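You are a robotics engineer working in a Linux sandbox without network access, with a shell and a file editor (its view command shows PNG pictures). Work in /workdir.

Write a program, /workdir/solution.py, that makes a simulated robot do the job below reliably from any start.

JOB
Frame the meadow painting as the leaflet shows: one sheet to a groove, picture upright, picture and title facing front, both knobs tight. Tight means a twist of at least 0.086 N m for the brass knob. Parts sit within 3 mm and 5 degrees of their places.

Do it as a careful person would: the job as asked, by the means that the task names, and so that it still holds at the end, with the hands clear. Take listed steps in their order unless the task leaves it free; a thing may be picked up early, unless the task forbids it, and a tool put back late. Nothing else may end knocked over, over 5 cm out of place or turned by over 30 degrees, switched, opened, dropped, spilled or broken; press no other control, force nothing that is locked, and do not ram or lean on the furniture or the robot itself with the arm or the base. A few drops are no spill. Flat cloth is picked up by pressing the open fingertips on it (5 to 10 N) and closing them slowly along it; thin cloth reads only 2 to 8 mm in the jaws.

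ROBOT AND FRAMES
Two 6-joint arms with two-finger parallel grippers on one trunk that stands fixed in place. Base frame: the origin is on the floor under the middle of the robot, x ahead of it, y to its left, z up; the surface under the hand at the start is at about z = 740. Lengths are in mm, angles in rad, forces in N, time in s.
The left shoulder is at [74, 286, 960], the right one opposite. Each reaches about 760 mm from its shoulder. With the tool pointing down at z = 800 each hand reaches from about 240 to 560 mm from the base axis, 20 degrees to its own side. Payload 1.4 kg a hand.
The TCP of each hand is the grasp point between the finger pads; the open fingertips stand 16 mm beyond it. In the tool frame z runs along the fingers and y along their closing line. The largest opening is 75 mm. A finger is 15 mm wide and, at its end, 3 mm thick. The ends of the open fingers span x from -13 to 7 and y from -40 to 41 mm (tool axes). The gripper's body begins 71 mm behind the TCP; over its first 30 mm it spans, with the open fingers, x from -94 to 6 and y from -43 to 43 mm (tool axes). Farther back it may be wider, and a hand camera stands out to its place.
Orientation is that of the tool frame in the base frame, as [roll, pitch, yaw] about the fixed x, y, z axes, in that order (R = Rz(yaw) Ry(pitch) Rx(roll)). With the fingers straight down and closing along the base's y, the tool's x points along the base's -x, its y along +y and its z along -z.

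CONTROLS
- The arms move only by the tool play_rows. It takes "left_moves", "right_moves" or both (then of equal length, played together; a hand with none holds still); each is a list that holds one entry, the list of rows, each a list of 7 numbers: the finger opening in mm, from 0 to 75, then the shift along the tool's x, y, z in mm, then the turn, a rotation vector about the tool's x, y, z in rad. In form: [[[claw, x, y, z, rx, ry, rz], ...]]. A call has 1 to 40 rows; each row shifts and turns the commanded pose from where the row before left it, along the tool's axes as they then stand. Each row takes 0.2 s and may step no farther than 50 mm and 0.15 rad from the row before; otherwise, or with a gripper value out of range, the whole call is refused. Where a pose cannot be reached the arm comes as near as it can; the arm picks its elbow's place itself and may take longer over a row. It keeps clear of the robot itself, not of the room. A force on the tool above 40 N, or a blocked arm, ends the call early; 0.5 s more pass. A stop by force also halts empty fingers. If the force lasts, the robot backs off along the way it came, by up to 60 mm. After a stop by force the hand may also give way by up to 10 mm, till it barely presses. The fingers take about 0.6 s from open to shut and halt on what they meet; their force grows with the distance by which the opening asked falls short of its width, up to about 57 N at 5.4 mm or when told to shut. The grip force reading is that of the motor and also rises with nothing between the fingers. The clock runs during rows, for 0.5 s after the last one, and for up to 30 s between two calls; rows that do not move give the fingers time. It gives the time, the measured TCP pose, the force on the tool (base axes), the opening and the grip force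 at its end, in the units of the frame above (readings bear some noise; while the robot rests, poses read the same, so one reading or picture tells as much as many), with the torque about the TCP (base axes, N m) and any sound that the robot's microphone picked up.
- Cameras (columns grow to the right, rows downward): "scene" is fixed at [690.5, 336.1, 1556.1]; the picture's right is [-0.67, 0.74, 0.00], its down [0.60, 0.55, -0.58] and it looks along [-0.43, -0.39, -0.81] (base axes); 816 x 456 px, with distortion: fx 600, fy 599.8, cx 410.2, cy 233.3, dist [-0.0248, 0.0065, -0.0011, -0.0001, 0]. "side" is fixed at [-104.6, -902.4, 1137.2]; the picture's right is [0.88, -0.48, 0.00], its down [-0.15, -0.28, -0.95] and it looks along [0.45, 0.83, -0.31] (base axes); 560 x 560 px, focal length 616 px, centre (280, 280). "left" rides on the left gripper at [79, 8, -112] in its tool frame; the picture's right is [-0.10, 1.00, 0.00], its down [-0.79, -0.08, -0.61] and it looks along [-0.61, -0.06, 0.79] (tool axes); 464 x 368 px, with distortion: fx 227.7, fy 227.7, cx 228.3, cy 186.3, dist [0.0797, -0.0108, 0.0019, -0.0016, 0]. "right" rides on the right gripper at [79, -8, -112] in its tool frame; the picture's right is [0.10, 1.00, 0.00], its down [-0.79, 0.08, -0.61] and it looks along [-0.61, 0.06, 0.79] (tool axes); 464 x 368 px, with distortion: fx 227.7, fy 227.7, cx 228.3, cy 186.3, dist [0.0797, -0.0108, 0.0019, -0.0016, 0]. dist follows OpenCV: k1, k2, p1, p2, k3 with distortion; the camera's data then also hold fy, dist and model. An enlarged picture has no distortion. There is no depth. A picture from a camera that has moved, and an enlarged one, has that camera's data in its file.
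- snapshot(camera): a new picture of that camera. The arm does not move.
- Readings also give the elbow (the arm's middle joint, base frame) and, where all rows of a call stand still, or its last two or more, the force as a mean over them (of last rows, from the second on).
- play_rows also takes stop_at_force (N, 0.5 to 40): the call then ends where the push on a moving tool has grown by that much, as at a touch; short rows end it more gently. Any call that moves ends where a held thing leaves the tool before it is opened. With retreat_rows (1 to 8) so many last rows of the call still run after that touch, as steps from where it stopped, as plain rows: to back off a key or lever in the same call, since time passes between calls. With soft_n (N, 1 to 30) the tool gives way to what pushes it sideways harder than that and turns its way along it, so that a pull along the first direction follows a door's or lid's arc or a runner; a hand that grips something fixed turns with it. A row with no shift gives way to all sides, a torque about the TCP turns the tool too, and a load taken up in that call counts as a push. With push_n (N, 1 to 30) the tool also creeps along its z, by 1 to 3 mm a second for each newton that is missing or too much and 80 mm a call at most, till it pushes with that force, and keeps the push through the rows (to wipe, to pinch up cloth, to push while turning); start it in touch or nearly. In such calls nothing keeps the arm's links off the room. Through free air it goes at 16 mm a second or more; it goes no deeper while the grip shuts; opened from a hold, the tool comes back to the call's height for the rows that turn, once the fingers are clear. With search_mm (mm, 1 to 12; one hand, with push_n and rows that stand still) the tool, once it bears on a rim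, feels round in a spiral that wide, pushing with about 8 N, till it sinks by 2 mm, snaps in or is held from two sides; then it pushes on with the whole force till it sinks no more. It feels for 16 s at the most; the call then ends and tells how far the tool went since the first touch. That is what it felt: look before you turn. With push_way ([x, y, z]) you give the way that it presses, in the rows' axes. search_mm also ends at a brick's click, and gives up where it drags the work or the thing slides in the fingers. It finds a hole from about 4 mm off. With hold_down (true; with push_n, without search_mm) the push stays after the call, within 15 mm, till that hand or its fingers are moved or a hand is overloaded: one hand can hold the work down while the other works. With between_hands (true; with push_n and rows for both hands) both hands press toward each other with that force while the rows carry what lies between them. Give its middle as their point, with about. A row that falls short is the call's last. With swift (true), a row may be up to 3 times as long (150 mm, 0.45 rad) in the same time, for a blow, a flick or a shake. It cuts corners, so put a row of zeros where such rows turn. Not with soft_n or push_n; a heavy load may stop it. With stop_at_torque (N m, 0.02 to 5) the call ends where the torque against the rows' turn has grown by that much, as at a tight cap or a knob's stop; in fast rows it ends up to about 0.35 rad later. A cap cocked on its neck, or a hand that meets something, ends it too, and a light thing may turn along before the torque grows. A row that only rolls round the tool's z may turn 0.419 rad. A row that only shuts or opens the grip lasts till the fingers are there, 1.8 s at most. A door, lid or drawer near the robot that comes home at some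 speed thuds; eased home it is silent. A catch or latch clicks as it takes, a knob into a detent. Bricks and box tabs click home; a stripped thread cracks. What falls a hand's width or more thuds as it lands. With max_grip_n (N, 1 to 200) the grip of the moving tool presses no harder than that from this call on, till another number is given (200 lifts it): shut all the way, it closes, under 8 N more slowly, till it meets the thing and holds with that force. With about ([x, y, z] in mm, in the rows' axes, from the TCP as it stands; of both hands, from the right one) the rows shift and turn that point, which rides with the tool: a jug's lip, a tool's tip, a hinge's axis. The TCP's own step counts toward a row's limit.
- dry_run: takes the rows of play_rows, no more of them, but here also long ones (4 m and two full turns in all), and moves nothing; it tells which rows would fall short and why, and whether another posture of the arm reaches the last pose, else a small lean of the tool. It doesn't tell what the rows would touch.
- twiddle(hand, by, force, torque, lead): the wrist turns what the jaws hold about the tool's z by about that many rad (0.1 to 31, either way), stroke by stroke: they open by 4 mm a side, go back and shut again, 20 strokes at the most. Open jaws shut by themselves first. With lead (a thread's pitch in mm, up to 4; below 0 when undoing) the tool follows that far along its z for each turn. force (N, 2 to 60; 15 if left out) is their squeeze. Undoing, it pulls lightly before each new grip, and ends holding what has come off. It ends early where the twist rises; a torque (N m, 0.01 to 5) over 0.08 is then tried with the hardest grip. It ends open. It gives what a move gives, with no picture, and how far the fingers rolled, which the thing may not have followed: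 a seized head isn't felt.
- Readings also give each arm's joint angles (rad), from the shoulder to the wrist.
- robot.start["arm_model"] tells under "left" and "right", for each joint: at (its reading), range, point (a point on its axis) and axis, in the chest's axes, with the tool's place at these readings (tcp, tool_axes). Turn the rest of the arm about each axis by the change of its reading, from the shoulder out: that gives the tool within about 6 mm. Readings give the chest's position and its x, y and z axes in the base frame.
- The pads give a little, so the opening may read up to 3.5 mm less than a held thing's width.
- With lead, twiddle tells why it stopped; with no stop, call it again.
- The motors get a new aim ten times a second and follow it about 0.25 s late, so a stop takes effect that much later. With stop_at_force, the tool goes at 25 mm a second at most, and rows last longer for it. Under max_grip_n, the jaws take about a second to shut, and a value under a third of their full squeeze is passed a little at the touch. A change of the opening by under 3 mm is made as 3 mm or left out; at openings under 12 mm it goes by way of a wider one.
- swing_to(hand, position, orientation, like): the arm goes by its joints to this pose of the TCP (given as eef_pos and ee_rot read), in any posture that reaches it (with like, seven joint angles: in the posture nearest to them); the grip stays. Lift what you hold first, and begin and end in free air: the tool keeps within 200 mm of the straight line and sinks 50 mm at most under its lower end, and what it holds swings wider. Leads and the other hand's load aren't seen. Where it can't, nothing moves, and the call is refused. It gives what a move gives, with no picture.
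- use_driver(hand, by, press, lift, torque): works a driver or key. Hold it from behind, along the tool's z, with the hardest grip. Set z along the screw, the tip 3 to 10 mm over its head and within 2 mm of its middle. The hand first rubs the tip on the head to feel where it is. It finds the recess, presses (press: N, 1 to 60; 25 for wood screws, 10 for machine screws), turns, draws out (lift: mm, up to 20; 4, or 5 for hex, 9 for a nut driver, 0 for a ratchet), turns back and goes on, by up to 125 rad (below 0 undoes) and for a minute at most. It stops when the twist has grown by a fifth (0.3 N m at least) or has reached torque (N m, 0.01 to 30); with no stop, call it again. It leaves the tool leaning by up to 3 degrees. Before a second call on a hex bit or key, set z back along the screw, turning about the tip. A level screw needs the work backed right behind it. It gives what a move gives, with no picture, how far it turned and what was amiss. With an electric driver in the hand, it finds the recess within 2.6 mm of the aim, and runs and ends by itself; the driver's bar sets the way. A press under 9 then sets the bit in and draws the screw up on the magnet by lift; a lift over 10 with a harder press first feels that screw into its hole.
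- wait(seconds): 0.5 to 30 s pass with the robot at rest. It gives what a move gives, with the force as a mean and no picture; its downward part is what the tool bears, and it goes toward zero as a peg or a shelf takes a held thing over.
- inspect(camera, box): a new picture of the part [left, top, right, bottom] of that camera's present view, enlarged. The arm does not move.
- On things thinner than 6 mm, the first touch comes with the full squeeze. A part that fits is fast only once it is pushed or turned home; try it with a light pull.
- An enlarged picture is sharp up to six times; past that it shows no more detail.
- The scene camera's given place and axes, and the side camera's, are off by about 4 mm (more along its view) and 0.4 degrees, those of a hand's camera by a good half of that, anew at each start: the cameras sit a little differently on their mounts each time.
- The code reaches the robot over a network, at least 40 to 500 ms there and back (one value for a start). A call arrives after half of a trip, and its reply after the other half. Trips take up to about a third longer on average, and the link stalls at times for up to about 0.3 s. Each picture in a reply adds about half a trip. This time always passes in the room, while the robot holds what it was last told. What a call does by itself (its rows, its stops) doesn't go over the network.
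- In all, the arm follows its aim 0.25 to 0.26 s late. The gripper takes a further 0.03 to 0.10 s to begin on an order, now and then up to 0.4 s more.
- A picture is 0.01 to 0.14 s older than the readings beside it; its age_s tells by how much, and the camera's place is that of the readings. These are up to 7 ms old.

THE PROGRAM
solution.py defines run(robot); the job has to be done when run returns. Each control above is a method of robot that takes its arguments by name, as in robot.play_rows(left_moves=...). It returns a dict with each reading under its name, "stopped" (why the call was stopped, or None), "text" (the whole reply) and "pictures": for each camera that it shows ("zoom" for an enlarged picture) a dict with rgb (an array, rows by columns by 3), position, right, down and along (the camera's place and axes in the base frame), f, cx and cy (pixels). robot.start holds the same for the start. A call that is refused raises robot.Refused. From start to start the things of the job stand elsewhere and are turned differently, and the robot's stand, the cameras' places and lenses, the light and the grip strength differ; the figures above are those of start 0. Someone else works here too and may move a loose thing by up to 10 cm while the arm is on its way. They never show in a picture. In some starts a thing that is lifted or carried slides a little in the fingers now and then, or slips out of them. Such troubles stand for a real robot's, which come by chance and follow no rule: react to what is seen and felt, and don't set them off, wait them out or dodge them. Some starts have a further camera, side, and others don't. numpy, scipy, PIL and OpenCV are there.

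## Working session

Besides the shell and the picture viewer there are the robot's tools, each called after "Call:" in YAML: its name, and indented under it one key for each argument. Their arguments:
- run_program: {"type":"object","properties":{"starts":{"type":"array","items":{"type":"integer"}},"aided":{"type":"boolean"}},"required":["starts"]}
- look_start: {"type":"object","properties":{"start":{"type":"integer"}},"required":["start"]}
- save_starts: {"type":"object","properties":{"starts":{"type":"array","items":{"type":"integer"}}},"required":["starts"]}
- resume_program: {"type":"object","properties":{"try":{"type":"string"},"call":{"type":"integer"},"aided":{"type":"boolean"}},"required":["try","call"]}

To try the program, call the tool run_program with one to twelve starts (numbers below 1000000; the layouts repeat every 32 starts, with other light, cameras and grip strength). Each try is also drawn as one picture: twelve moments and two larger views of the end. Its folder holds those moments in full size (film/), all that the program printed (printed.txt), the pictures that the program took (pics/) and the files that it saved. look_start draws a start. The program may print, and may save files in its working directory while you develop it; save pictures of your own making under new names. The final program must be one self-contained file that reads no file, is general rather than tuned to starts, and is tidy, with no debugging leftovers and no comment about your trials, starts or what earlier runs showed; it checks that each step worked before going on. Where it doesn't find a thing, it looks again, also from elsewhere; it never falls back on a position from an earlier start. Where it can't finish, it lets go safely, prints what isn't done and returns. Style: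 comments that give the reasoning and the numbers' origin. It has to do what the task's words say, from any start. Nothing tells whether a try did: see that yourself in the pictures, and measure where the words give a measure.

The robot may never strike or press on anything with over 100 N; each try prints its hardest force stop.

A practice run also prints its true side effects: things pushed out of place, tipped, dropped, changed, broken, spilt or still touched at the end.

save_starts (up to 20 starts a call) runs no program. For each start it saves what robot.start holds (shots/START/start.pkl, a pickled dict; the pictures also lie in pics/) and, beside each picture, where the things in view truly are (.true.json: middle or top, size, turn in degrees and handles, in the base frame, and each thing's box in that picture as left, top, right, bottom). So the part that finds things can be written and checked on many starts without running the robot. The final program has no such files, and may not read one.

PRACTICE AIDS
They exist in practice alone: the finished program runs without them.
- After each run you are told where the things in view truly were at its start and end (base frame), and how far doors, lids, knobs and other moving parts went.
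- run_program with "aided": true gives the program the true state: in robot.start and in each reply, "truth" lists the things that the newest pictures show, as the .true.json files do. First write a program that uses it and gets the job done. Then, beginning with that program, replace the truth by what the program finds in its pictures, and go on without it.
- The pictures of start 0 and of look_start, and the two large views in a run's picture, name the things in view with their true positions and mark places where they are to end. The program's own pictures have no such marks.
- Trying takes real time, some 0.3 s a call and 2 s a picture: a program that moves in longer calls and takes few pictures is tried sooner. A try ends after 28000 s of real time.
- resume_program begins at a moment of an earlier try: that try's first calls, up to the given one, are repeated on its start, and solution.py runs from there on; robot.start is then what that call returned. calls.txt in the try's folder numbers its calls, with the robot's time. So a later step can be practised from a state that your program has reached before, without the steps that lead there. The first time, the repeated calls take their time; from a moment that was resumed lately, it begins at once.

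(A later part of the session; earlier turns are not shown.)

```bash
cd /workdir && . dev/env && (timeout 550 python dev/t_id.py 0 2 > /tmp/id0.txt 2>&1 &  timeout 550 python dev/t_id.py 1 2 > /tmp/id1.txt 2>&1; wait); cat /tmp/id0.txt /tmp/id1.txt | sort | cut -c1-110
```

```text
040:0:108 title T 0.90 -> 416/0.88 least0.85 room1 far14 lean0/0 dturn2 3s
040:0:11 title T 0.95 -> 358/0.95 least0.88 room1 far15 lean1/0 dturn0 3s
040:0:6 bottom T 0.96 -> 608/0.97 least0.93 room1 far19 lean0/0 dturn0 3s
040:3:22 bottom T 0.97 -> 422/0.97 least0.92 room1 far3 lean0/0 dturn0 3s
040:3:7 bottom T 0.96 -> 503/0.97 least0.94 room1 far3 lean14/14 dturn0 3s
040:3:8 title T 0.84 -> 343/0.84 least0.72 room1 far2 lean3/0 dturn0 3s
040:3:99 title T 0.97 -> 494/0.97 least0.97 room1 far3 lean0/0 dturn0 3s
040:5:13 title T 0.92 -> 536/0.92 least0.90 room1 far8 lean0/0 dturn0 3s
040:5:8 bottom T 1.00 -> 530/1.00 least0.99 room1 far7 lean0/0 dturn0 3s
040:6:5 bottom T 0.99 -> 507/0.99 least0.92 room1 far6 lean0/0 dturn0 3s
040:6:6 title T 0.93 -> 609/0.93 least0.92 room1 far5 lean0/0 dturn0 3s
040:8:5 bottom T 0.96 -> 610/0.97 least0.91 room1 far7 lean0/0 dturn0 3s
040:8:6 title T 0.92 -> 475/0.90 least0.87 room1 far8 lean0/0 dturn1 3s
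040:9:5 bottom T 0.97 -> 563/0.97 least0.90 room1 far3 lean0/0 dturn0 3s
040:9:6 title T 0.92 -> 460/0.92 least0.90 room1 far6 lean0/0 dturn0 3s
040:9:64 top F 0.58 -> 236/0.57 least0.22 room1 far63 lean41/0 dturn52 2s
040:9:65 top T 0.98 -> 325/0.98 least0.95 room1 far4 lean0/0 dturn0 3s
041:11:115 title T 0.93 -> 613/0.93 least0.89 room1 far8 lean0/0 dturn0 3s
041:11:19 bottom F 0.59 -> 269/0.75 least0.12 room1 far27 lean138/39 dturn138 3s
041:11:20 bottom T 0.80 -> 485/0.80 least0.77 room1 far9 lean39/39 dturn0 3s
041:11:23 bottom T 0.89 -> 567/0.90 least0.86 room1 far8 lean0/0 dturn0 3s
041:11:5 bottom T 0.95 -> 569/0.95 least0.84 room1 far9 lean0/0 dturn0 3s
041:11:6 title T 0.89 -> 300/0.91 least0.88 room1 far9 lean0/0 dturn1 3s
041:12:5 bottom T 0.96 -> 0/0.00 least0.00 room1 far5 lean0/0 dturn0 2s
041:12:6 title T 0.84 -> 407/0.87 least0.82 room1 far4 lean0/0 dturn2 3s
041:12:81 k2 T 0.76 -> 127/0.77 least0.61 room1 far5 lean2/0 dturn145 1s
041:17:28 bottom T 0.77 -> 0/0.00 least0.00 room1 far8 lean0/20 dturn10 2s
041:17:6 bottom F 0.50 -> 360/0.55 least0.18 room1 far505 lean116/39 dturn69 3s
041:17:7 bottom T 0.88 -> 353/0.88 least0.68 room1 far5 lean34/39 dturn1 3s
041:17:8 title T 0.89 -> 348/0.96 least0.89 room1 far1 lean1/0 dturn1 3s
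041:19:5 bottom T 0.95 -> 411/0.95 least0.83 room1 far15 lean90/90 dturn0 3s
041:19:6 title T 0.98 -> 377/0.98 least0.90 room1 far13 lean1/0 dturn0 3s
041:19:89 title T 0.95 -> 265/0.95 least0.90 room1 far13 lean1/0 dturn0 3s
043:10:10 bottom T 0.80 -> 425/0.80 least0.76 room1 far6 lean40/39 dturn0 3s
043:10:11 title T 0.98 -> 387/0.98 least0.90 room1 far7 lean1/0 dturn0 3s
043:10:61 top F 0.61 -> 444/0.78 least0.10 room1 far29 lean51/0 dturn51 2s
043:10:62 top T 0.98 -> 294/0.98 least0.94 room1 far9 lean0/0 dturn180 3s
043:15:18 bottom F 0.50 -> 124/0.50 least0.17 room1 far239 lean90/13 dturn34 3s
043:15:19 bottom T 0.96 -> 572/0.95 least0.83 room1 far5 lean13/13 dturn0 3s
043:15:20 title T 0.92 -> 457/0.93 least0.89 room1 far5 lean0/0 dturn0 3s
043:15:22 u1 F 0.51 -> 146/0.47 least0.06 room1 far59 lean87/87 dturn136 3s
043:15:24 u1 F 0.61 -> 142/0.41 least0.29 room1 far115 lean90/0 dturn176 3s
043:15:25 u1 F 0.50 -> 346/0.67 least0.14 room1 far336 lean90/87 dturn127 3s
043:15:26 u1 F 0.62 -> 212/0.60 least0.24 room1 far486 lean90/87 dturn179 3s
043:15:27 u1 F 0.52 -> 295/0.71 least0.11 room1 far493 lean89/87 dturn151 3s
043:15:28 u1 F 0.74 -> 207/0.91 least0.66 room1 far20 lean87/87 dturn24 3s
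043:15:29 u1 F 0.58 -> 294/0.85 least0.30 room1 far88 lean86/87 dturn5 3s
043:15:31 u1 F 0.61 -> 114/0.54 least0.25 room1 far501 lean90/87 dturn146 3s
043:15:32 u1 F 0.52 -> 116/0.46 least0.14 room1 far614 lean91/87 dturn45 3s
043:15:33 u1 F 0.60 -> 334/0.65 least0.38 room1 far522 lean90/87 dturn177 3s
043:15:34 u1 F 0.54 -> 193/0.63 least0.18 room1 far521 lean91/87 dturn176 3s
043:15:35 u1 F 0.65 -> 317/0.75 least0.20 room1 far589 lean90/87 dturn180 3s
043:15:36 u1 F 0.57 -> 248/0.69 least0.11 room1 far639 lean91/87 dturn180 3s
043:15:38 u1 F 0.61 -> 229/0.60 least0.14 room1 far351 lean91/87 dturn147 3s
043:15:39 u1 F 0.55 -> 107/0.52 least0.22 room1 far405 lean88/87 dturn179 3s
043:15:40 u1 F 0.68 -> 375/0.82 least0.14 room1 far727 lean87/87 dturn70 3s
043:15:41 u1 F 0.60 -> 138/0.62 least0.17 room1 far511 lean99/87 dturn172 3s
043:15:42 u1 F 0.57 -> 318/0.69 least0.05 room1 far544 lean88/87 dturn142 3s
043:15:43 u1 F 0.66 -> 231/0.63 least0.42 room1 far640 lean89/87 dturn13 3s
043:15:44 u1 F 0.70 -> 362/0.67 least0.04 room1 far212 lean99/87 dturn173 3s
043:15:45 u1 F 0.59 -> 238/0.77 least0.17 room1 far675 lean90/87 dturn83 3s
043:15:46 u1 F 0.54 -> 393/0.66 least0.19 room1 far247 lean90/87 dturn180 3s
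043:15:47 u1 F 0.60 -> 248/0.60 least0.09 room1 far487 lean91/87 dturn33 3s
043:15:48 u1 F 0.60 -> 277/0.65 least0.11 room1 far428 lean91/87 dturn147 3s
043:15:49 u1 F 0.58 -> 100/0.53 least0.16 room1 far328 lean56/87 dturn142 3s
043:15:51 u1 F 0.65 -> 380/0.76 least0.05 room1 far470 lean82/87 dturn113 3s
043:15:53 u1 F 0.65 -> 258/0.68 least0.14 room1 far355 lean91/87 dturn178 3s
043:15:54 u1 F 0.62 -> 336/0.74 least0.37 room1 far180 lean91/87 dturn130 3s
043:15:55 u1 T 0.74 -> 376/0.86 least0.16 room1 far471 lean95/87 dturn175 3s
043:16:11 bottom T 0.96 -> 518/0.96 least0.89 room1 far2 lean0/0 dturn0 3s
043:16:15 title F 0.58 -> 208/0.57 least0.12 room1 far370 lean8/0 dturn8 3s
043:16:16 title F 0.66 -> 192/0.66 least0.06 room1 far701 lean9/0 dturn9 2s
043:16:17 title T 0.93 -> 428/0.93 least0.89 room1 far2 lean0/0 dturn0 3s
043:18:111 title T 0.95 -> 275/0.96 least0.94 room1 far4 lean0/0 dturn0 2s
043:18:17 bottom T 0.99 -> 523/0.99 least0.93 room1 far5 lean1/0 dturn0 3s
043:18:18 title F 0.81 -> 43/0.15 least0.05 room1 far658 lean176/0 dturn176 2s
043:18:19 title F 0.71 -> 179/0.58 least0.31 room1 far129 lean4/0 dturn27 2s
043:18:20 title F 0.81 -> 127/0.40 least0.15 room1 far501 lean12/0 dturn12 2s
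043:18:22 title F 0.62 -> 179/0.61 least0.28 room1 far423 lean3/0 dturn179 2s
043:18:24 title F 0.57 -> 278/0.60 least0.18 room1 far315 lean24/0 dturn24 3s
043:18:25 title T 0.94 -> 392/0.94 least0.93 room1 far7 lean1/0 dturn0 2s
043:18:41 bottom T 0.99 -> 623/0.99 least0.96 room1 far4 lean0/0 dturn0 3s
043:2:12 bottom T 0.91 -> 525/0.91 least0.67 room1 far14 lean0/0 dturn0 3s
043:2:13 title T 0.92 -> 537/0.92 least0.90 room1 far14 lean0/0 dturn0 2s
043:2:27 bottom T 0.98 -> 584/0.98 least0.94 room1 far14 lean0/0 dturn0 3s
043:2:30 bottom T 0.91 -> 561/0.91 least0.87 room1 far12 lean0/0 dturn0 3s
043:2:98 title T 0.96 -> 435/0.96 least0.94 room1 far14 lean6/7 dturn0 3s
043:7:10 bottom T 0.97 -> 664/0.97 least0.88 room1 far9 lean0/0 dturn0 3s
043:7:11 title T 0.96 -> 515/0.96 least0.95 room1 far10 lean1/0 dturn0 3s
043:7:24 bottom T 0.93 -> 396/0.93 least0.89 room1 far11 lean0/0 dturn0 3s
043:7:27 bottom T 0.98 -> 572/0.99 least0.91 room1 far8 lean1/0 dturn0 3s
043:7:64 top T 0.97 -> 298/0.96 least0.92 room1 far8 lean0/0 dturn180 3s
043:7:67 top T 0.99 -> 493/0.99 least0.97 room1 far9 lean180/180 dturn180 3s
044:33:11 u1 F 0.64 -> 215/0.61 least0.11 room1 far196 lean109/90 dturn102 3s
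044:33:12 u1 T 0.95 -> 275/0.95 least0.94 room1 far4 lean90/90 dturn0 3s
044:33:14 title T 0.72 -> 194/0.79 least0.24 room1 far6 lean2/90 dturn180 2s
044:33:16 k1 F 0.54 -> 36/0.55 least0.29 room1 far130 lean88/90 dturn88 1s
044:33:17 k1 T 0.79 -> 59/0.74 least0.66 room1 far6 lean90/90 dturn58 1s
044:33:19 bottom T 0.81 -> 270/0.80 least0.73 room1 far4 lean40/39 dturn0 3s
044:33:22 u2 T 0.93 -> 286/0.93 least0.86 room1 far5 lean90/90 dturn0 3s
044:33:24 top T 0.90 -> 418/0.90 least0.88 room1 far5 lean90/90 dturn0 3s
044:33:26 u1 F 0.68 -> 177/0.61 least0.17 room1 far25 lean96/90 dturn86 3s
044:33:27 u1 T 0.86 -> 290/0.86 least0.83 room1 far6 lean90/90 dturn0 3s
044:33:30 title T 0.89 -> 204/0.90 least0.81 room1 far5 lean122/120 dturn0 3s
044:33:32 k1 T 0.70 -> 52/0.63 least0.48 room1 far7 lean90/90 dturn87 1s
044:33:34 bottom F 0.77 -> 251/0.58 least0.17 room1 far59 lean142/39 dturn85 3s
044:33:35 bottom T 0.95 -> 484/0.95 least0.87 room1 far4 lean40/39 dturn1 3s
044:33:38 u2 T 0.99 -> 318/0.99 least0.96 room1 far6 lean90/90 dturn0 3s
044:33:40 top F 0.64 -> 407/0.90 least0.86 room1 far6 lean170/170 dturn101 3s
044:33:41 top T 0.97 -> 499/0.98 least0.89 room1 far7 lean170/170 dturn0 3s
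044:33:6 bottom T 0.95 -> 449/0.95 least0.90 room1 far4 lean0/0 dturn0 3s
044:33:7 title T 0.99 -> 364/0.99 least0.97 room1 far5 lean1/0 dturn0 3s
044:36:10 u2 F 0.62 -> 54/0.37 least0.05 room1 far171 lean87/90 dturn176 3s
044:36:11 u2 T 0.99 -> 190/0.99 least0.96 room1 far11 lean90/90 dturn0 3s
044:36:13 top T 0.99 -> 510/0.99 least0.99 room1 far8 lean180/180 dturn0 3s
044:36:15 title T 0.84 -> 416/0.84 least0.71 room1 far7 lean90/90 dturn0 3s
044:36:17 u1 F 0.47 -> 189/0.52 least0.26 room1 far132 lean108/91 dturn165 3s
044:36:18 u1 T 0.95 -> 341/0.95 least0.87 room1 far10 lean91/91 dturn0 3s
044:36:20 k1 T 0.64 -> 52/0.80 least0.63 room1 far9 lean110/111 dturn176 1s
044:36:22 top T 0.98 -> 515/0.98 least0.97 room1 far9 lean180/180 dturn0 3s
044:36:24 title F 0.48 -> 152/0.49 least0.14 room1 far88 lean4/120 dturn180 3s
044:36:25 title T 0.80 -> 235/0.80 least0.68 room1 far7 lean120/120 dturn0 3s
044:36:27 u1 T 0.96 -> 287/0.96 least0.93 room1 far9 lean91/91 dturn0 3s
044:36:5 bottom T 0.99 -> 421/0.99 least0.91 room1 far13 lean90/90 dturn0 3s
044:36:6 title T 0.94 -> 368/0.94 least0.91 room1 far9 lean1/0 dturn0 3s
044:39:11 top T 0.99 -> 269/0.99 least0.93 room1 far7 lean0/0 dturn0 3s
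044:39:13 u1 T 0.98 -> 314/0.90 least0.61 room1 far15 lean90/90 dturn180 3s
044:39:15 bottom F 0.51 -> 206/0.52 least0.16 room1 far85 lean57/39 dturn147 1s
044:39:16 bottom T 0.90 -> 445/0.90 least0.88 room1 far9 lean40/39 dturn0 3s
044:39:18 title F 0.76 -> 166/0.66 least0.21 room1 far11 lean23/120 dturn132 2s
044:39:19 title T 0.77 -> 239/0.77 least0.65 room1 far9 lean119/120 dturn0 3s
044:39:22 k1 T 0.70 -> 59/0.68 least0.49 room1 far8 lean91/90 dturn130 1s
044:39:24 u2 F 0.73 -> 172/0.68 least0.25 room1 far102 lean67/90 dturn90 3s
044:39:25 u2 F 0.86 -> 356/0.85 least0.21 room1 far31 lean89/90 dturn167 3s
044:39:26 u2 T 0.96 -> 391/0.96 least0.92 room1 far7 lean90/90 dturn0 3s
044:39:28 top T 0.97 -> 278/0.97 least0.89 room1 far7 lean0/0 dturn0 3s
044:39:30 u1 F 0.78 -> 186/0.72 least0.18 room1 far56 lean67/90 dturn98 3s
044:39:31 u1 T 0.93 -> 355/0.92 least0.83 room1 far8 lean90/90 dturn0 3s
044:39:33 bottom T 0.90 -> 432/0.90 least0.88 room1 far9 lean91/90 dturn0 3s
044:39:35 bottom T 0.89 -> 320/0.89 least0.86 room1 far8 lean90/90 dturn0 3s
044:39:37 u2 F 0.56 -> 176/0.58 least0.23 room1 far83 lean86/90 dturn171 3s
044:39:38 u2 T 0.92 -> 485/0.92 least0.77 room1 far9 lean101/101 dturn0 3s
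044:39:6 bottom T 0.98 -> 549/0.98 least0.91 room1 far9 lean0/0 dturn0 3s
044:39:7 title T 0.92 -> 345/0.92 least0.85 room1 far10 lean0/0 dturn0 3s
044:43:10 title T 0.76 -> 210/0.75 least0.63 room1 far8 lean120/120 dturn0 3s
044:43:12 bottom F 0.47 -> 144/0.44 least0.16 room1 far100 lean83/39 dturn90 3s
044:43:13 bottom T 0.87 -> 327/0.87 least0.86 room1 far10 lean40/39 dturn0 3s
044:43:16 u2 T 0.96 -> 262/0.96 least0.87 room1 far8 lean90/90 dturn0 3s
044:43:18 u1 F 0.64 -> 271/0.72 least0.30 room1 far149 lean90/79 dturn97 3s
044:43:19 u1 F 0.70 -> 214/0.66 least0.37 room1 far18 lean68/79 dturn175 3s
044:43:21 u1 F 0.60 -> 162/0.69 least0.12 room1 far646 lean98/79 dturn171 3s
044:43:22 u1 F 0.56 -> 120/0.52 least0.24 room1 far730 lean76/79 dturn165 3s
044:43:23 u1 T 0.94 -> 375/0.93 least0.88 room1 far8 lean79/79 dturn0 3s
044:43:25 k1 T 0.79 -> 56/0.80 least0.74 room1 far8 lean112/113 dturn123 1s
044:43:27 top T 1.00 -> 334/1.00 least0.99 room1 far10 lean0/0 dturn0 3s
044:43:29 title T 0.72 -> 183/0.71 least0.65 room1 far9 lean121/120 dturn0 3s
044:43:31 bottom T 0.85 -> 317/0.86 least0.84 room1 far9 lean90/90 dturn0 3s
044:43:33 u2 F 0.50 -> 360/0.70 least0.52 room1 far95 lean89/80 dturn90 3s
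044:43:34 u2 F 0.66 -> 114/0.98 least0.95 room0 far9 lean80/80 dturn170 3s
044:43:35 u2 T 0.80 -> 525/0.88 least0.64 room1 far8 lean89/90 dturn3 3s
044:43:37 u1 F 0.80 -> 95/0.77 least0.03 room1 far28 lean86/78 dturn46 2s
044:43:38 u1 F 0.60 -> 208/0.61 least0.09 room1 far247 lean103/90 dturn167 3s
044:43:39 u1 F 0.88 -> 150/0.83 least0.00 room1 far331 lean108/90 dturn178 2s
044:43:41 u1 F 0.61 -> 282/0.64 least0.10 room1 far342 lean90/90 dturn128 3s
044:43:42 u1 T 0.78 -> 146/0.59 least0.27 room1 far47 lean76/78 dturn162 3s
044:43:44 top F 0.55 -> 167/0.63 least0.47 room1 far94 lean100/0 dturn98 3s
044:43:45 top T 0.96 -> 274/0.96 least0.93 room1 far9 lean0/0 dturn0 3s
044:43:5 bottom T 0.98 -> 418/0.98 least0.86 room1 far9 lean0/0 dturn0 3s
044:43:6 title F 0.54 -> 160/0.52 least0.14 room1 far375 lean18/0 dturn18 3s
044:43:7 title F 0.46 -> 154/0.47 least0.07 room1 far300 lean167/0 dturn180 3s
044:43:8 title T 0.92 -> 314/0.92 least0.86 room1 far8 lean1/0 dturn0 3s
044:46:11 k1 F 0.49 -> 38/0.50 least0.08 room1 far44 lean117/113 dturn137 1s
044:46:12 k1 T 0.90 -> 59/0.83 least0.75 room1 far13 lean112/113 dturn71 1s
044:46:14 title F 0.49 -> 44/0.52 least0.24 room1 far58 lean127/120 dturn145 2s
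044:46:15 title F 0.83 -> 245/0.83 least0.24 room1 far18 lean6/120 dturn180 3s
044:46:16 title T 0.95 -> 248/0.95 least0.88 room1 far12 lean120/120 dturn0 3s
044:46:18 title T 0.79 -> 251/0.79 least0.75 room1 far13 lean122/120 dturn0 3s
044:46:20 top T 0.92 -> 248/0.92 least0.78 room1 far13 lean0/0 dturn0 3s
044:46:22 bottom T 0.87 -> 286/0.88 least0.78 room1 far13 lean93/90 dturn0 3s
044:46:25 title T 0.74 -> 221/0.74 least0.70 room1 far12 lean122/120 dturn0 3s
044:46:27 top F 0.62 -> 315/0.62 least0.18 room1 far96 lean80/0 dturn10 3s
044:46:28 top T 0.97 -> 328/0.97 least0.90 room1 far13 lean1/0 dturn0 3s
044:46:30 bottom T 0.84 -> 420/0.84 least0.77 room1 far12 lean90/90 dturn0 3s
044:46:32 u2 F 0.49 -> 31/0.39 least-0.00 room1 far84 lean91/90 dturn180 2s
044:46:33 u2 T 0.91 -> 342/0.91 least0.71 room1 far14 lean107/107 dturn0 3s
044:46:35 u2 F 0.47 -> 231/0.47 least0.18 room1 far52 lean93/90 dturn180 3s
044:46:36 u2 T 0.91 -> 351/0.92 least0.91 room1 far13 lean101/101 dturn0 3s
044:46:5 bottom T 0.98 -> 453/0.98 least0.88 room1 far13 lean0/0 dturn0 3s
044:46:6 title T 0.93 -> 430/0.93 least0.91 room1 far13 lean2/0 dturn0 3s
044:46:8 u1 F 0.61 -> 201/0.60 least0.17 room1 far189 lean91/90 dturn171 3s
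044:46:9 u1 T 0.88 -> 250/0.92 least0.84 room1 far15 lean90/90 dturn2 3s
044:47:11 k1 T 0.82 -> 66/0.80 least0.75 room1 far4 lean90/90 dturn80 1s
044:47:13 top F 0.71 -> 228/0.98 least0.90 room1 far3 lean0/0 dturn91 2s
044:47:14 top T 0.97 -> 0/0.00 least0.00 room1 far4 lean0/0 dturn1 2s
044:47:16 u1 F 0.66 -> 194/0.67 least0.13 room1 far93 lean61/90 dturn115 3s
044:47:17 u1 T 0.93 -> 238/0.93 least0.80 room1 far4 lean90/90 dturn0 3s
044:47:19 bottom F 0.67 -> 285/0.67 least0.11 room1 far70 lean87/90 dturn4 2s
044:47:20 bottom T 0.96 -> 391/0.96 least0.89 room1 far1 lean90/90 dturn0 3s
044:47:22 u2 F 0.61 -> 85/0.40 least0.23 room1 far189 lean55/90 dturn78 3s
< truncated lines 200-215 >
...-> 236/0.60 least0.05 room1 far405 lean70/13 dturn30 2s
044:47:7 bottom T 0.93 -> 465/0.93 least0.83 room1 far3 lean13/13 dturn0 2s
044:47:8 title T 0.99 -> 388/0.99 least0.97 room1 far3 lean0/0 dturn0 3s
045:10:10 title F 0.82 -> 173/0.61 least0.26 room1 far311 lean21/120 dturn180 2s
045:10:102 title T 0.91 -> 414/0.91 least0.86 room1 far8 lean1/0 dturn0 3s
045:10:11 title F 0.56 -> 190/0.76 least0.08 room1 far345 lean95/120 dturn96 2s
045:10:12 title F 0.63 -> 166/0.63 least0.33 room1 far480 lean3/120 dturn90 3s
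045:10:13 title F 0.49 -> 148/0.52 least0.43 room1 far465 lean1/120 dturn91 3s
045:10:14 title T 0.77 -> 233/0.77 least0.66 room1 far6 lean120/120 dturn0 3s
045:10:35 bottom F 0.74 -> 157/0.75 least0.50 room1 far5 lean23/16 dturn23 3s
045:10:36 bottom T 0.94 -> 0/0.00 least0.00 room1 far10 lean0/16 dturn16 2s
045:10:5 bottom F 0.59 -> 295/0.58 least0.15 room1 far952 lean37/39 dturn89 3s
045:10:6 bottom T 0.83 -> 443/0.83 least0.81 room1 far7 lean40/39 dturn0 3s
045:10:7 title F 0.48 -> 269/0.57 least0.16 room1 far126 lean158/120 dturn158 1s
045:10:8 title F 0.52 -> 105/0.44 least0.13 room1 far482 lean55/120 dturn140 3s
045:10:9 title F 0.60 -> 120/0.61 least0.27 room1 far285 lean25/120 dturn70 2s
045:15:5 bottom T 0.97 -> 448/0.97 least0.85 room1 far3 lean13/13 dturn1 3s
045:15:54 top T 0.96 -> 248/0.96 least0.90 room1 far5 lean0/0 dturn0 3s
045:15:55 top T 0.99 -> 277/1.00 least0.99 room1 far3 lean0/0 dturn0 3s
045:15:6 title T 1.00 -> 454/1.00 least0.95 room1 far2 lean2/0 dturn0 3s
045:15:76 top F 0.74 -> 292/0.98 least0.94 room1 far4 lean10/10 dturn0 3s
045:15:77 top F 0.81 -> 279/0.82 least0.21 room1 far163 lean44/10 dturn9 3s
045:15:78 top F 0.82 -> 260/0.77 least0.16 room1 far176 lean145/10 dturn180 3s
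045:15:79 top F 0.69 -> 134/0.67 least0.27 room1 far237 lean111/10 dturn159 3s
045:15:81 top F 0.61 -> 287/0.61 least0.19 room1 far347 lean54/10 dturn54 3s
045:15:82 top F 0.66 -> 233/0.65 least0.12 room1 far311 lean106/10 dturn106 3s
045:15:83 top F 0.73 -> 285/0.74 least0.34 room1 far618 lean93/10 dturn153 3s
045:15:84 top F 0.54 -> 315/0.67 least0.33 room1 far176 lean43/10 dturn133 3s
045:15:85 top F 0.74 -> 165/0.72 least0.09 room1 far178 lean84/10 dturn5 3s
045:15:86 top F 0.86 -> 325/0.87 least0.51 room1 far180 lean89/10 dturn1 3s
045:15:87 top F 0.64 -> 235/0.66 least0.16 room1 far369 lean90/10 dturn22 3s
045:15:88 top F 0.57 -> 204/0.59 least0.24 room1 far377 lean88/10 dturn20 3s
045:15:89 top F 0.58 -> 164/0.58 least0.21 room1 far344 lean90/10 dturn72 3s
045:15:90 top F 0.79 -> 260/0.79 least0.34 room1 far330 lean144/10 dturn20 3s
045:15:91 top F 0.61 -> 222/0.77 least0.42 room1 far779 lean63/10 dturn29 3s
045:34:102 title F 0.65 -> 184/0.64 least0.09 room1 far1117 lean50/120 dturn100 3s
045:34:106 title F 0.69 -> 290/0.70 least0.33 room1 far905 lean6/120 dturn6 3s
045:34:107 title F 0.59 -> 277/0.63 least0.13 room1 far888 lean43/120 dturn180 3s
045:34:108 title F 0.48 -> 168/0.50 least0.15 room1 far765 lean5/120 dturn6 3s
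045:34:109 title F 0.60 -> 193/0.60 least0.19 room1 far942 lean21/120 dturn21 2s
045:34:111 title F 0.60 -> 51/0.65 least0.25 room1 far878 lean0/120 dturn1 3s
045:34:112 title F 0.89 -> 55/0.87 least0.31 room1 far876 lean1/120 dturn0 3s
045:34:113 title F 0.65 -> 226/0.65 least0.12 room1 far991 lean32/120 dturn38 3s
045:34:114 title F 0.60 -> 164/0.71 least0.22 room1 far788 lean25/120 dturn166 3s
045:34:115 title F 0.54 -> 188/0.57 least0.04 room1 far776 lean67/120 dturn67 3s
045:34:116 title F 0.61 -> 159/0.66 least0.05 room1 far773 lean90/120 dturn90 3s
045:34:117 title F 0.47 -> 135/0.42 least0.00 room1 far984 lean47/120 dturn136 3s
045:34:120 title F 0.58 -> 207/0.60 least0.07 room1 far1160 lean43/120 dturn78 3s
045:34:121 title F 0.59 -> 237/0.59 least0.07 room1 far1148 lean35/120 dturn117 3s
045:34:122 title F 0.62 -> 218/0.67 least0.16 room1 far878 lean46/120 dturn46 3s
045:34:123 title F 0.52 -> 190/0.57 least0.00 room1 far839 lean130/120 dturn180 3s
045:34:124 title F 0.52 -> 227/0.56 least0.04 room1 far859 lean67/120 dturn180 3s
045:34:125 title F 0.63 -> 187/0.63 least0.38 room1 far854 lean123/120 dturn180 3s
045:34:126 title F 0.57 -> 214/0.57 least0.27 room1 far855 lean3/120 dturn3 3s
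045:34:127 title F 0.58 -> 141/0.66 least0.03 room1 far840 lean117/120 dturn180 3s
045:34:128 title F 0.55 -> 248/0.58 least0.10 room1 far812 lean29/120 dturn35 3s
045:34:129 title F 0.65 -> 169/0.63 least0.24 room1 far787 lean5/120 dturn180 3s
045:34:130 title F 0.65 -> 167/0.72 least0.25 room1 far994 lean151/120 dturn151 3s
045:34:131 title F 0.48 -> 240/0.56 least0.21 room1 far819 lean10/120 dturn10 3s
045:34:132 title F 0.62 -> 185/0.62 least0.27 room1 far899 lean54/120 dturn54 3s
045:34:133 title F 0.49 -> 229/0.60 least0.27 room1 far1159 lean73/120 dturn75 3s
045:34:134 title F 0.62 -> 150/0.58 least0.03 room1 far856 lean25/120 dturn21 1s
045:34:135 title F 0.76 -> 236/0.69 least0.14 room1 far869 lean42/120 dturn50 1s
045:34:136 title F 0.59 -> 167/0.57 least0.16 room1 far813 lean2/120 dturn89 3s
045:34:20 bottom T 0.95 -> 385/0.95 least0.83 room1 far13 lean0/0 dturn0 3s
045:34:5 bottom T 0.95 -> 517/0.95 least0.82 room1 far12 lean0/0 dturn0 3s
045:34:6 title T 0.99 -> 405/0.99 least0.96 room1 far13 lean1/0 dturn0 3s
045:34:85 title F 0.46 -> 161/0.45 least0.10 room1 far798 lean3/120 dturn180 1s
045:34:86 title F 0.71 -> 244/0.83 least0.19 room1 far828 lean19/120 dturn3 3s
045:34:87 title F 0.75 -> 244/0.71 least0.02 room1 far823 lean17/120 dturn15 3s
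045:34:88 title F 0.59 -> 245/0.59 least0.03 room1 far1093 lean10/120 dturn89 3s
045:34:89 title F 0.55 -> 149/0.60 least0.00 room1 far915 lean17/120 dturn82 3s
045:34:90 title F 0.65 -> 165/0.68 least0.16 room1 far773 lean5/120 dturn179 3s
045:34:91 title F 0.61 -> 204/0.57 least0.07 room1 far1097 lean8/120 dturn92 3s
045:34:93 title F 0.58 -> 135/0.66 least0.33 room1 far781 lean1/120 dturn18 3s
045:34:95 title F 0.49 -> 208/0.50 least0.21 room1 far904 lean43/120 dturn124 3s
045:34:96 title F 0.53 -> 126/0.48 least0.12 room1 far937 lean1/120 dturn180 2s
045:34:99 title F 0.58 -> 84/0.87 least0.00 room1 far763 lean46/120 dturn46 2s
045:37:10 bottom F 0.60 -> 206/0.52 least0.23 room1 far213 lean80/0 dturn54 3s
045:37:11 bottom F 0.56 -> 109/0.46 least0.15 room1 far354 lean145/0 dturn96 3s
045:37:12 bottom F 0.61 -> 269/0.62 least0.16 room1 far247 lean56/0 dturn122 4s
045:37:13 bottom F 0.60 -> 285/0.60 least0.14 room1 far176 lean89/0 dturn151 3s
045:37:137 k1 T 0.94 -> 58/0.94 least0.86 room1 far9 lean89/90 dturn1 1s
045:37:14 bottom F 0.64 -> 283/0.71 least0.06 room1 far269 lean36/0 dturn8 3s
045:37:15 bottom F 0.71 -> 333/0.70 least0.02 room1 far207 lean43/0 dturn0 3s
045:37:16 bottom T 0.99 -> 464/0.99 least0.95 room1 far7 lean0/0 dturn0 3s
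045:37:17 bottom T 1.00 -> 447/1.00 least0.99 room1 far8 lean0/0 dturn0 3s
045:37:18 title F 0.69 -> 38/0.69 least0.42 room1 far441 lean18/0 dturn67 3s
045:37:21 title F 0.60 -> 183/0.57 least0.10 room1 far396 lean137/0 dturn180 3s
045:37:22 title F 0.54 -> 130/0.54 least0.12 room1 far437 lean116/0 dturn155 3s
045:37:23 title F 0.51 -> 178/0.58 least0.07 room1 far431 lean117/0 dturn154 3s
045:37:24 title F 0.66 -> 237/0.58 least0.23 room1 far606 lean14/0 dturn14 3s
045:37:25 title F 0.65 -> 135/0.53 least0.10 room1 far205 lean64/0 dturn112 3s
045:37:26 title F 0.48 -> 111/0.47 least0.08 room1 far201 lean120/0 dturn141 3s
045:37:27 title F 0.64 -> 212/0.66 least0.12 room1 far238 lean64/0 dturn111 3s
045:37:28 title F 0.51 -> 176/0.54 least0.06 room1 far287 lean40/0 dturn119 2s
045:37:29 title F 0.67 -> 173/0.55 least0.23 room1 far351 lean25/0 dturn91 3s
045:37:30 title F 0.59 -> 223/0.60 least0.13 room1 far225 lean4/0 dturn133 3s
045:37:31 title F 0.53 -> 123/0.47 least0.17 room1 far221 lean118/0 dturn139 3s
045:37:32 title F 0.55 -> 118/0.57 least0.10 room1 far199 lean60/0 dturn153 3s
045:37:33 title F 0.67 -> 192/0.67 least0.39 room1 far210 lean33/0 dturn33 3s
045:37:34 title F 0.60 -> 187/0.59 least0.17 room1 far97 lean14/0 dturn153 2s
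045:37:35 title F 0.59 -> 218/0.57 least0.15 room1 far505 lean129/0 dturn180 3s
045:37:37 title F 0.66 -> 274/0.68 least0.04 room1 far525 lean8/0 dturn61 3s
045:37:38 title F 0.59 -> 192/0.63 least0.06 room1 far557 lean70/0 dturn131 3s
045:37:39 title F 0.64 -> 196/0.52 least0.10 room1 far425 lean28/0 dturn179 3s
045:37:40 title F 0.53 -> 279/0.61 least0.22 room1 far610 lean8/0 dturn180 3s
045:37:41 title F 0.58 -> 230/0.57 least0.13 room1 far585 lean24/0 dturn165 3s
045:37:42 title F 0.57 -> 206/0.62 least0.07 room1 far552 lean10/0 dturn172 3s
045:37:43 title F 0.64 -> 48/0.91 least0.04 room0 far437 lean120/0 dturn180 3s
045:37:44 title F 0.48 -> 118/0.44 least0.17 room1 far300 lean40/0 dturn93 1s
045:37:45 title F 0.69 -> 219/0.59 least0.17 room1 far165 lean10/0 dturn100 3s
045:37:46 title F 0.71 -> 230/0.69 least0.12 room1 far356 lean8/0 dturn171 3s
045:37:47 title F 0.70 -> 251/0.70 least0.05 room1 far347 lean1/0 dturn13 3s
045:37:48 title F 0.62 -> 204/0.62 least0.11 room1 far581 lean2/0 dturn180 3s
045:37:49 title F 0.67 -> 268/0.75 least0.31 room1 far512 lean118/0 dturn152 3s
045:37:5 bottom F 0.61 -> 292/0.62 least0.05 room1 far384 lean114/0 dturn156 3s
045:37:50 title F 0.57 -> 164/0.64 least0.15 room1 far89 lean16/0 dturn16 3s
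045:37:52 title F 0.55 -> 122/0.65 least0.10 room1 far479 lean167/0 dturn171 3s
045:37:53 title F 0.76 -> 386/0.82 least0.09 room1 far111 lean166/0 dturn166 3s
045:37:54 title F 0.60 -> 101/0.63 least0.17 room1 far118 lean14/0 dturn179 3s
045:37:55 title F 0.75 -> 347/0.72 least0.08 room1 far103 lean165/0 dturn4 3s
045:37:56 title F 0.49 -> 122/0.45 least0.18 room1 far157 lean124/0 dturn140 2s
045:37:57 title F 0.50 -> 99/0.47 least0.17 room1 far172 lean23/0 dturn166 3s
045:37:58 title F 0.48 -> 138/0.52 least0.04 room1 far177 lean23/0 dturn23 3s
045:37:59 title F 0.56 -> 173/0.54 least0.07 room1 far306 lean19/0 dturn90 2s
045:37:6 bottom F 0.78 -> 305/0.76 least0.06 room1 far425 lean29/0 dturn35 3s
045:37:60 title F 0.55 -> 39/0.65 least0.41 room1 far438 lean88/0 dturn140 3s
045:37:62 title F 0.65 -> 200/0.58 least0.25 room1 far406 lean12/0 dturn12 3s
045:37:63 title T 0.96 -> 447/0.93 least0.90 room1 far7 lean1/0 dturn1 3s
045:37:7 bottom F 0.75 -> 361/0.74 least0.07 room1 far413 lean37/0 dturn17 3s
045:37:8 bottom F 0.47 -> 52/0.30 least0.12 room1 far205 lean87/0 dturn11 3s
045:37:9 bottom F 0.62 -> 328/0.62 least0.04 room1 far329 lean81/0 dturn9 3s
045:40:100 k1 F 0.49 -> 28/0.42 least0.27 room1 far689 lean89/0 dturn170 1s
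045:40:104 k1 F 0.53 -> 35/0.47 least0.14 room1 far526 lean90/0 dturn178 1s
045:40:106 k1 F 0.48 -> 12/0.38 least0.31 room1 far610 lean112/0 dturn93 1s
045:40:108 k1 F 0.47 -> 35/0.44 least0.20 room1 far699 lean90/0 dturn84 1s
045:40:109 k1 F 0.46 -> 16/0.36 least0.19 room1 far372 lean113/0 dturn119 1s
045:40:116 k1 F 0.49 -> 33/0.43 least0.17 room1 far503 lean90/0 dturn2 1s
045:40:117 k1 T 0.56 -> 13/0.34 least0.11 room1 far385 lean114/0 dturn90 1s
045:40:118 k1 T 0.58 -> 21/0.49 least0.19 room1 far405 lean113/0 dturn81 1s
045:40:19 bottom T 0.97 -> 529/0.97 least0.80 room1 far8 lean0/0 dturn0 4s
045:40:22 bottom T 0.98 -> 457/0.98 least0.93 room1 far8 lean0/0 dturn0 3s
045:40:5 bottom T 0.98 -> 484/0.98 least0.97 room1 far9 lean0/0 dturn0 3s
045:40:6 title T 0.92 -> 370/0.93 least0.89 room1 far9 lean2/0 dturn0 3s
045:40:71 k1 F 1.00 -> 18/0.27 least0.16 room1 far121 lean112/0 dturn1 1s
045:40:73 k1 F 0.53 -> 34/0.47 least0.10 room1 far279 lean117/0 dturn35 1s
045:40:75 k1 F 0.49 -> 37/0.50 least0.24 room1 far60 lean87/0 dturn3 1s
045:40:77 k1 F 0.52 -> 35/0.53 least0.24 room1 far170 lean90/0 dturn174 1s
045:40:79 k1 F 0.55 -> 41/0.55 least0.25 room1 far274 lean90/0 dturn167 1s
045:40:80 k1 F 0.58 -> 33/0.46 least0.19 room1 far297 lean90/0 dturn0 1s
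045:40:81 k1 F 0.49 -> 22/0.36 least0.07 room1 far243 lean115/0 dturn172 1s
045:40:82 k1 F 0.46 -> 45/0.48 least0.28 room1 far210 lean110/0 dturn54 1s
045:40:84 k1 F 0.49 -> 16/0.40 least0.10 room1 far127 lean88/0 dturn52 1s
045:40:88 k1 F 0.50 -> 25/0.56 least0.02 room1 far302 lean90/0 dturn95 1s
045:40:89 k1 F 0.46 -> 38/0.46 least0.10 room1 far308 lean90/0 dturn33 1s
045:40:90 k1 F 0.50 -> 38/0.50 least0.10 room1 far199 lean117/0 dturn170 1s
045:40:92 k1 F 0.72 -> 32/0.71 least0.05 room1 far406 lean90/0 dturn0 1s
045:40:94 k1 F 0.46 -> 32/0.48 least0.19 room1 far348 lean90/0 dturn152 1s
045:40:95 k1 F 0.48 -> 41/0.58 least0.43 room1 far166 lean112/0 dturn38 1s
045:40:97 k1 F 0.48 -> 32/0.44 least0.36 room1 far679 lean91/0 dturn10 1s
045:40:99 k1 F 0.57 -> 37/0.55 least0.44 room1 far700 lean113/0 dturn163 1s
045:45:6 bottom F 0.53 -> 225/0.62 least0.08 room1 far647 lean102/39 dturn141 2s
045:45:66 top T 0.99 -> 260/0.98 least0.92 room1 far5 lean0/0 dturn0 3s
045:45:67 top T 0.98 -> 284/0.98 least0.91 room1 far5 lean0/0 dturn0 3s
045:45:7 bottom F 0.54 -> 137/0.46 least0.15 room1 far575 lean40/39 dturn75 3s
045:45:8 bottom T 0.97 -> 337/0.97 least0.90 room1 far6 lean38/39 dturn0 3s
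045:45:9 title T 0.94 -> 325/0.93 least0.89 room1 far6 lean1/0 dturn0 3s
045:49:10 title F 0.60 -> 248/0.60 least0.10 room1 far562 lean13/0 dturn13 3s
045:49:11 title F 0.60 -> 227/0.56 least0.09 room1 far703 lean7/0 dturn7 3s
045:49:12 title F 0.54 -> 100/0.54 least0.16 room1 far192 lean7/0 dturn7 3s
045:49:13 title F 0.69 -> 266/0.72 least0.01 room1 far564 lean10/0 dturn10 2s
045:49:14 title F 0.67 -> 217/0.58 least0.08 room1 far606 lean15/0 dturn15 3s
045:49:15 title F 0.47 -> 60/0.48 least0.00 room1 far235 lean1/0 dturn9 2s
045:49:16 title F 0.55 -> 167/0.58 least0.20 room1 far299 lean54/0 dturn180 2s
045:49:18 title F 0.65 -> 181/0.53 least0.18 room1 far360 lean124/0 dturn129 3s
045:49:19 title F 0.61 -> 154/0.53 least0.11 room1 far557 lean11/0 dturn179 3s
045:49:20 title F 0.62 -> 226/0.62 least0.20 room1 far524 lean24/0 dturn177 3s
045:49:21 title T 0.88 -> 283/0.87 least0.84 room1 far2 lean1/0 dturn0 3s
045:49:5 bottom T 0.85 -> 319/0.84 least0.80 room1 far2 lean39/39 dturn0 3s
045:49:57 meadow T 0.77 -> 0/0.00 least0.00 room1 far43 lean138/0 dturn138 2s
045:49:58 meadow T 0.84 -> 0/0.00 least0.00 room1 far4 lean0/0 dturn2 2s
045:49:6 title F 0.65 -> 324/0.62 least0.08 room1 far572 lean109/0 dturn109 2s
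045:49:7 title F 0.62 -> 233/0.65 least0.16 room1 far508 lean19/0 dturn168 2s
045:49:8 title F 0.55 -> 340/0.63 least0.07 room1 far720 lean110/0 dturn110 2s
045:49:84 top T 0.97 -> 271/0.97 least0.91 room1 far2 lean1/0 dturn0 3s
045:49:85 top T 0.94 -> 268/0.94 least0.87 room1 far2 lean1/0 dturn0 3s
045:49:9 title F 0.50 -> 212/0.50 least0.08 room1 far131 lean20/0 dturn100 2s
045:7:21 bottom T 0.86 -> 190/0.86 least0.56 room1 far11 lean0/0 dturn0 3s
045:7:6 bottom T 0.99 -> 485/0.99 least0.95 room1 far9 lean0/0 dturn0 3s
045:7:7 title T 0.88 -> 346/0.88 least0.86 room1 far10 lean1/0 dturn0 3s
045:7:78 k2 T 0.83 -> 83/0.83 least0.79 room1 far9 lean1/0 dturn169 1s
045:7:98 title T 0.99 -> 391/0.98 least0.93 room1 far11 lean1/0 dturn1 3s
```

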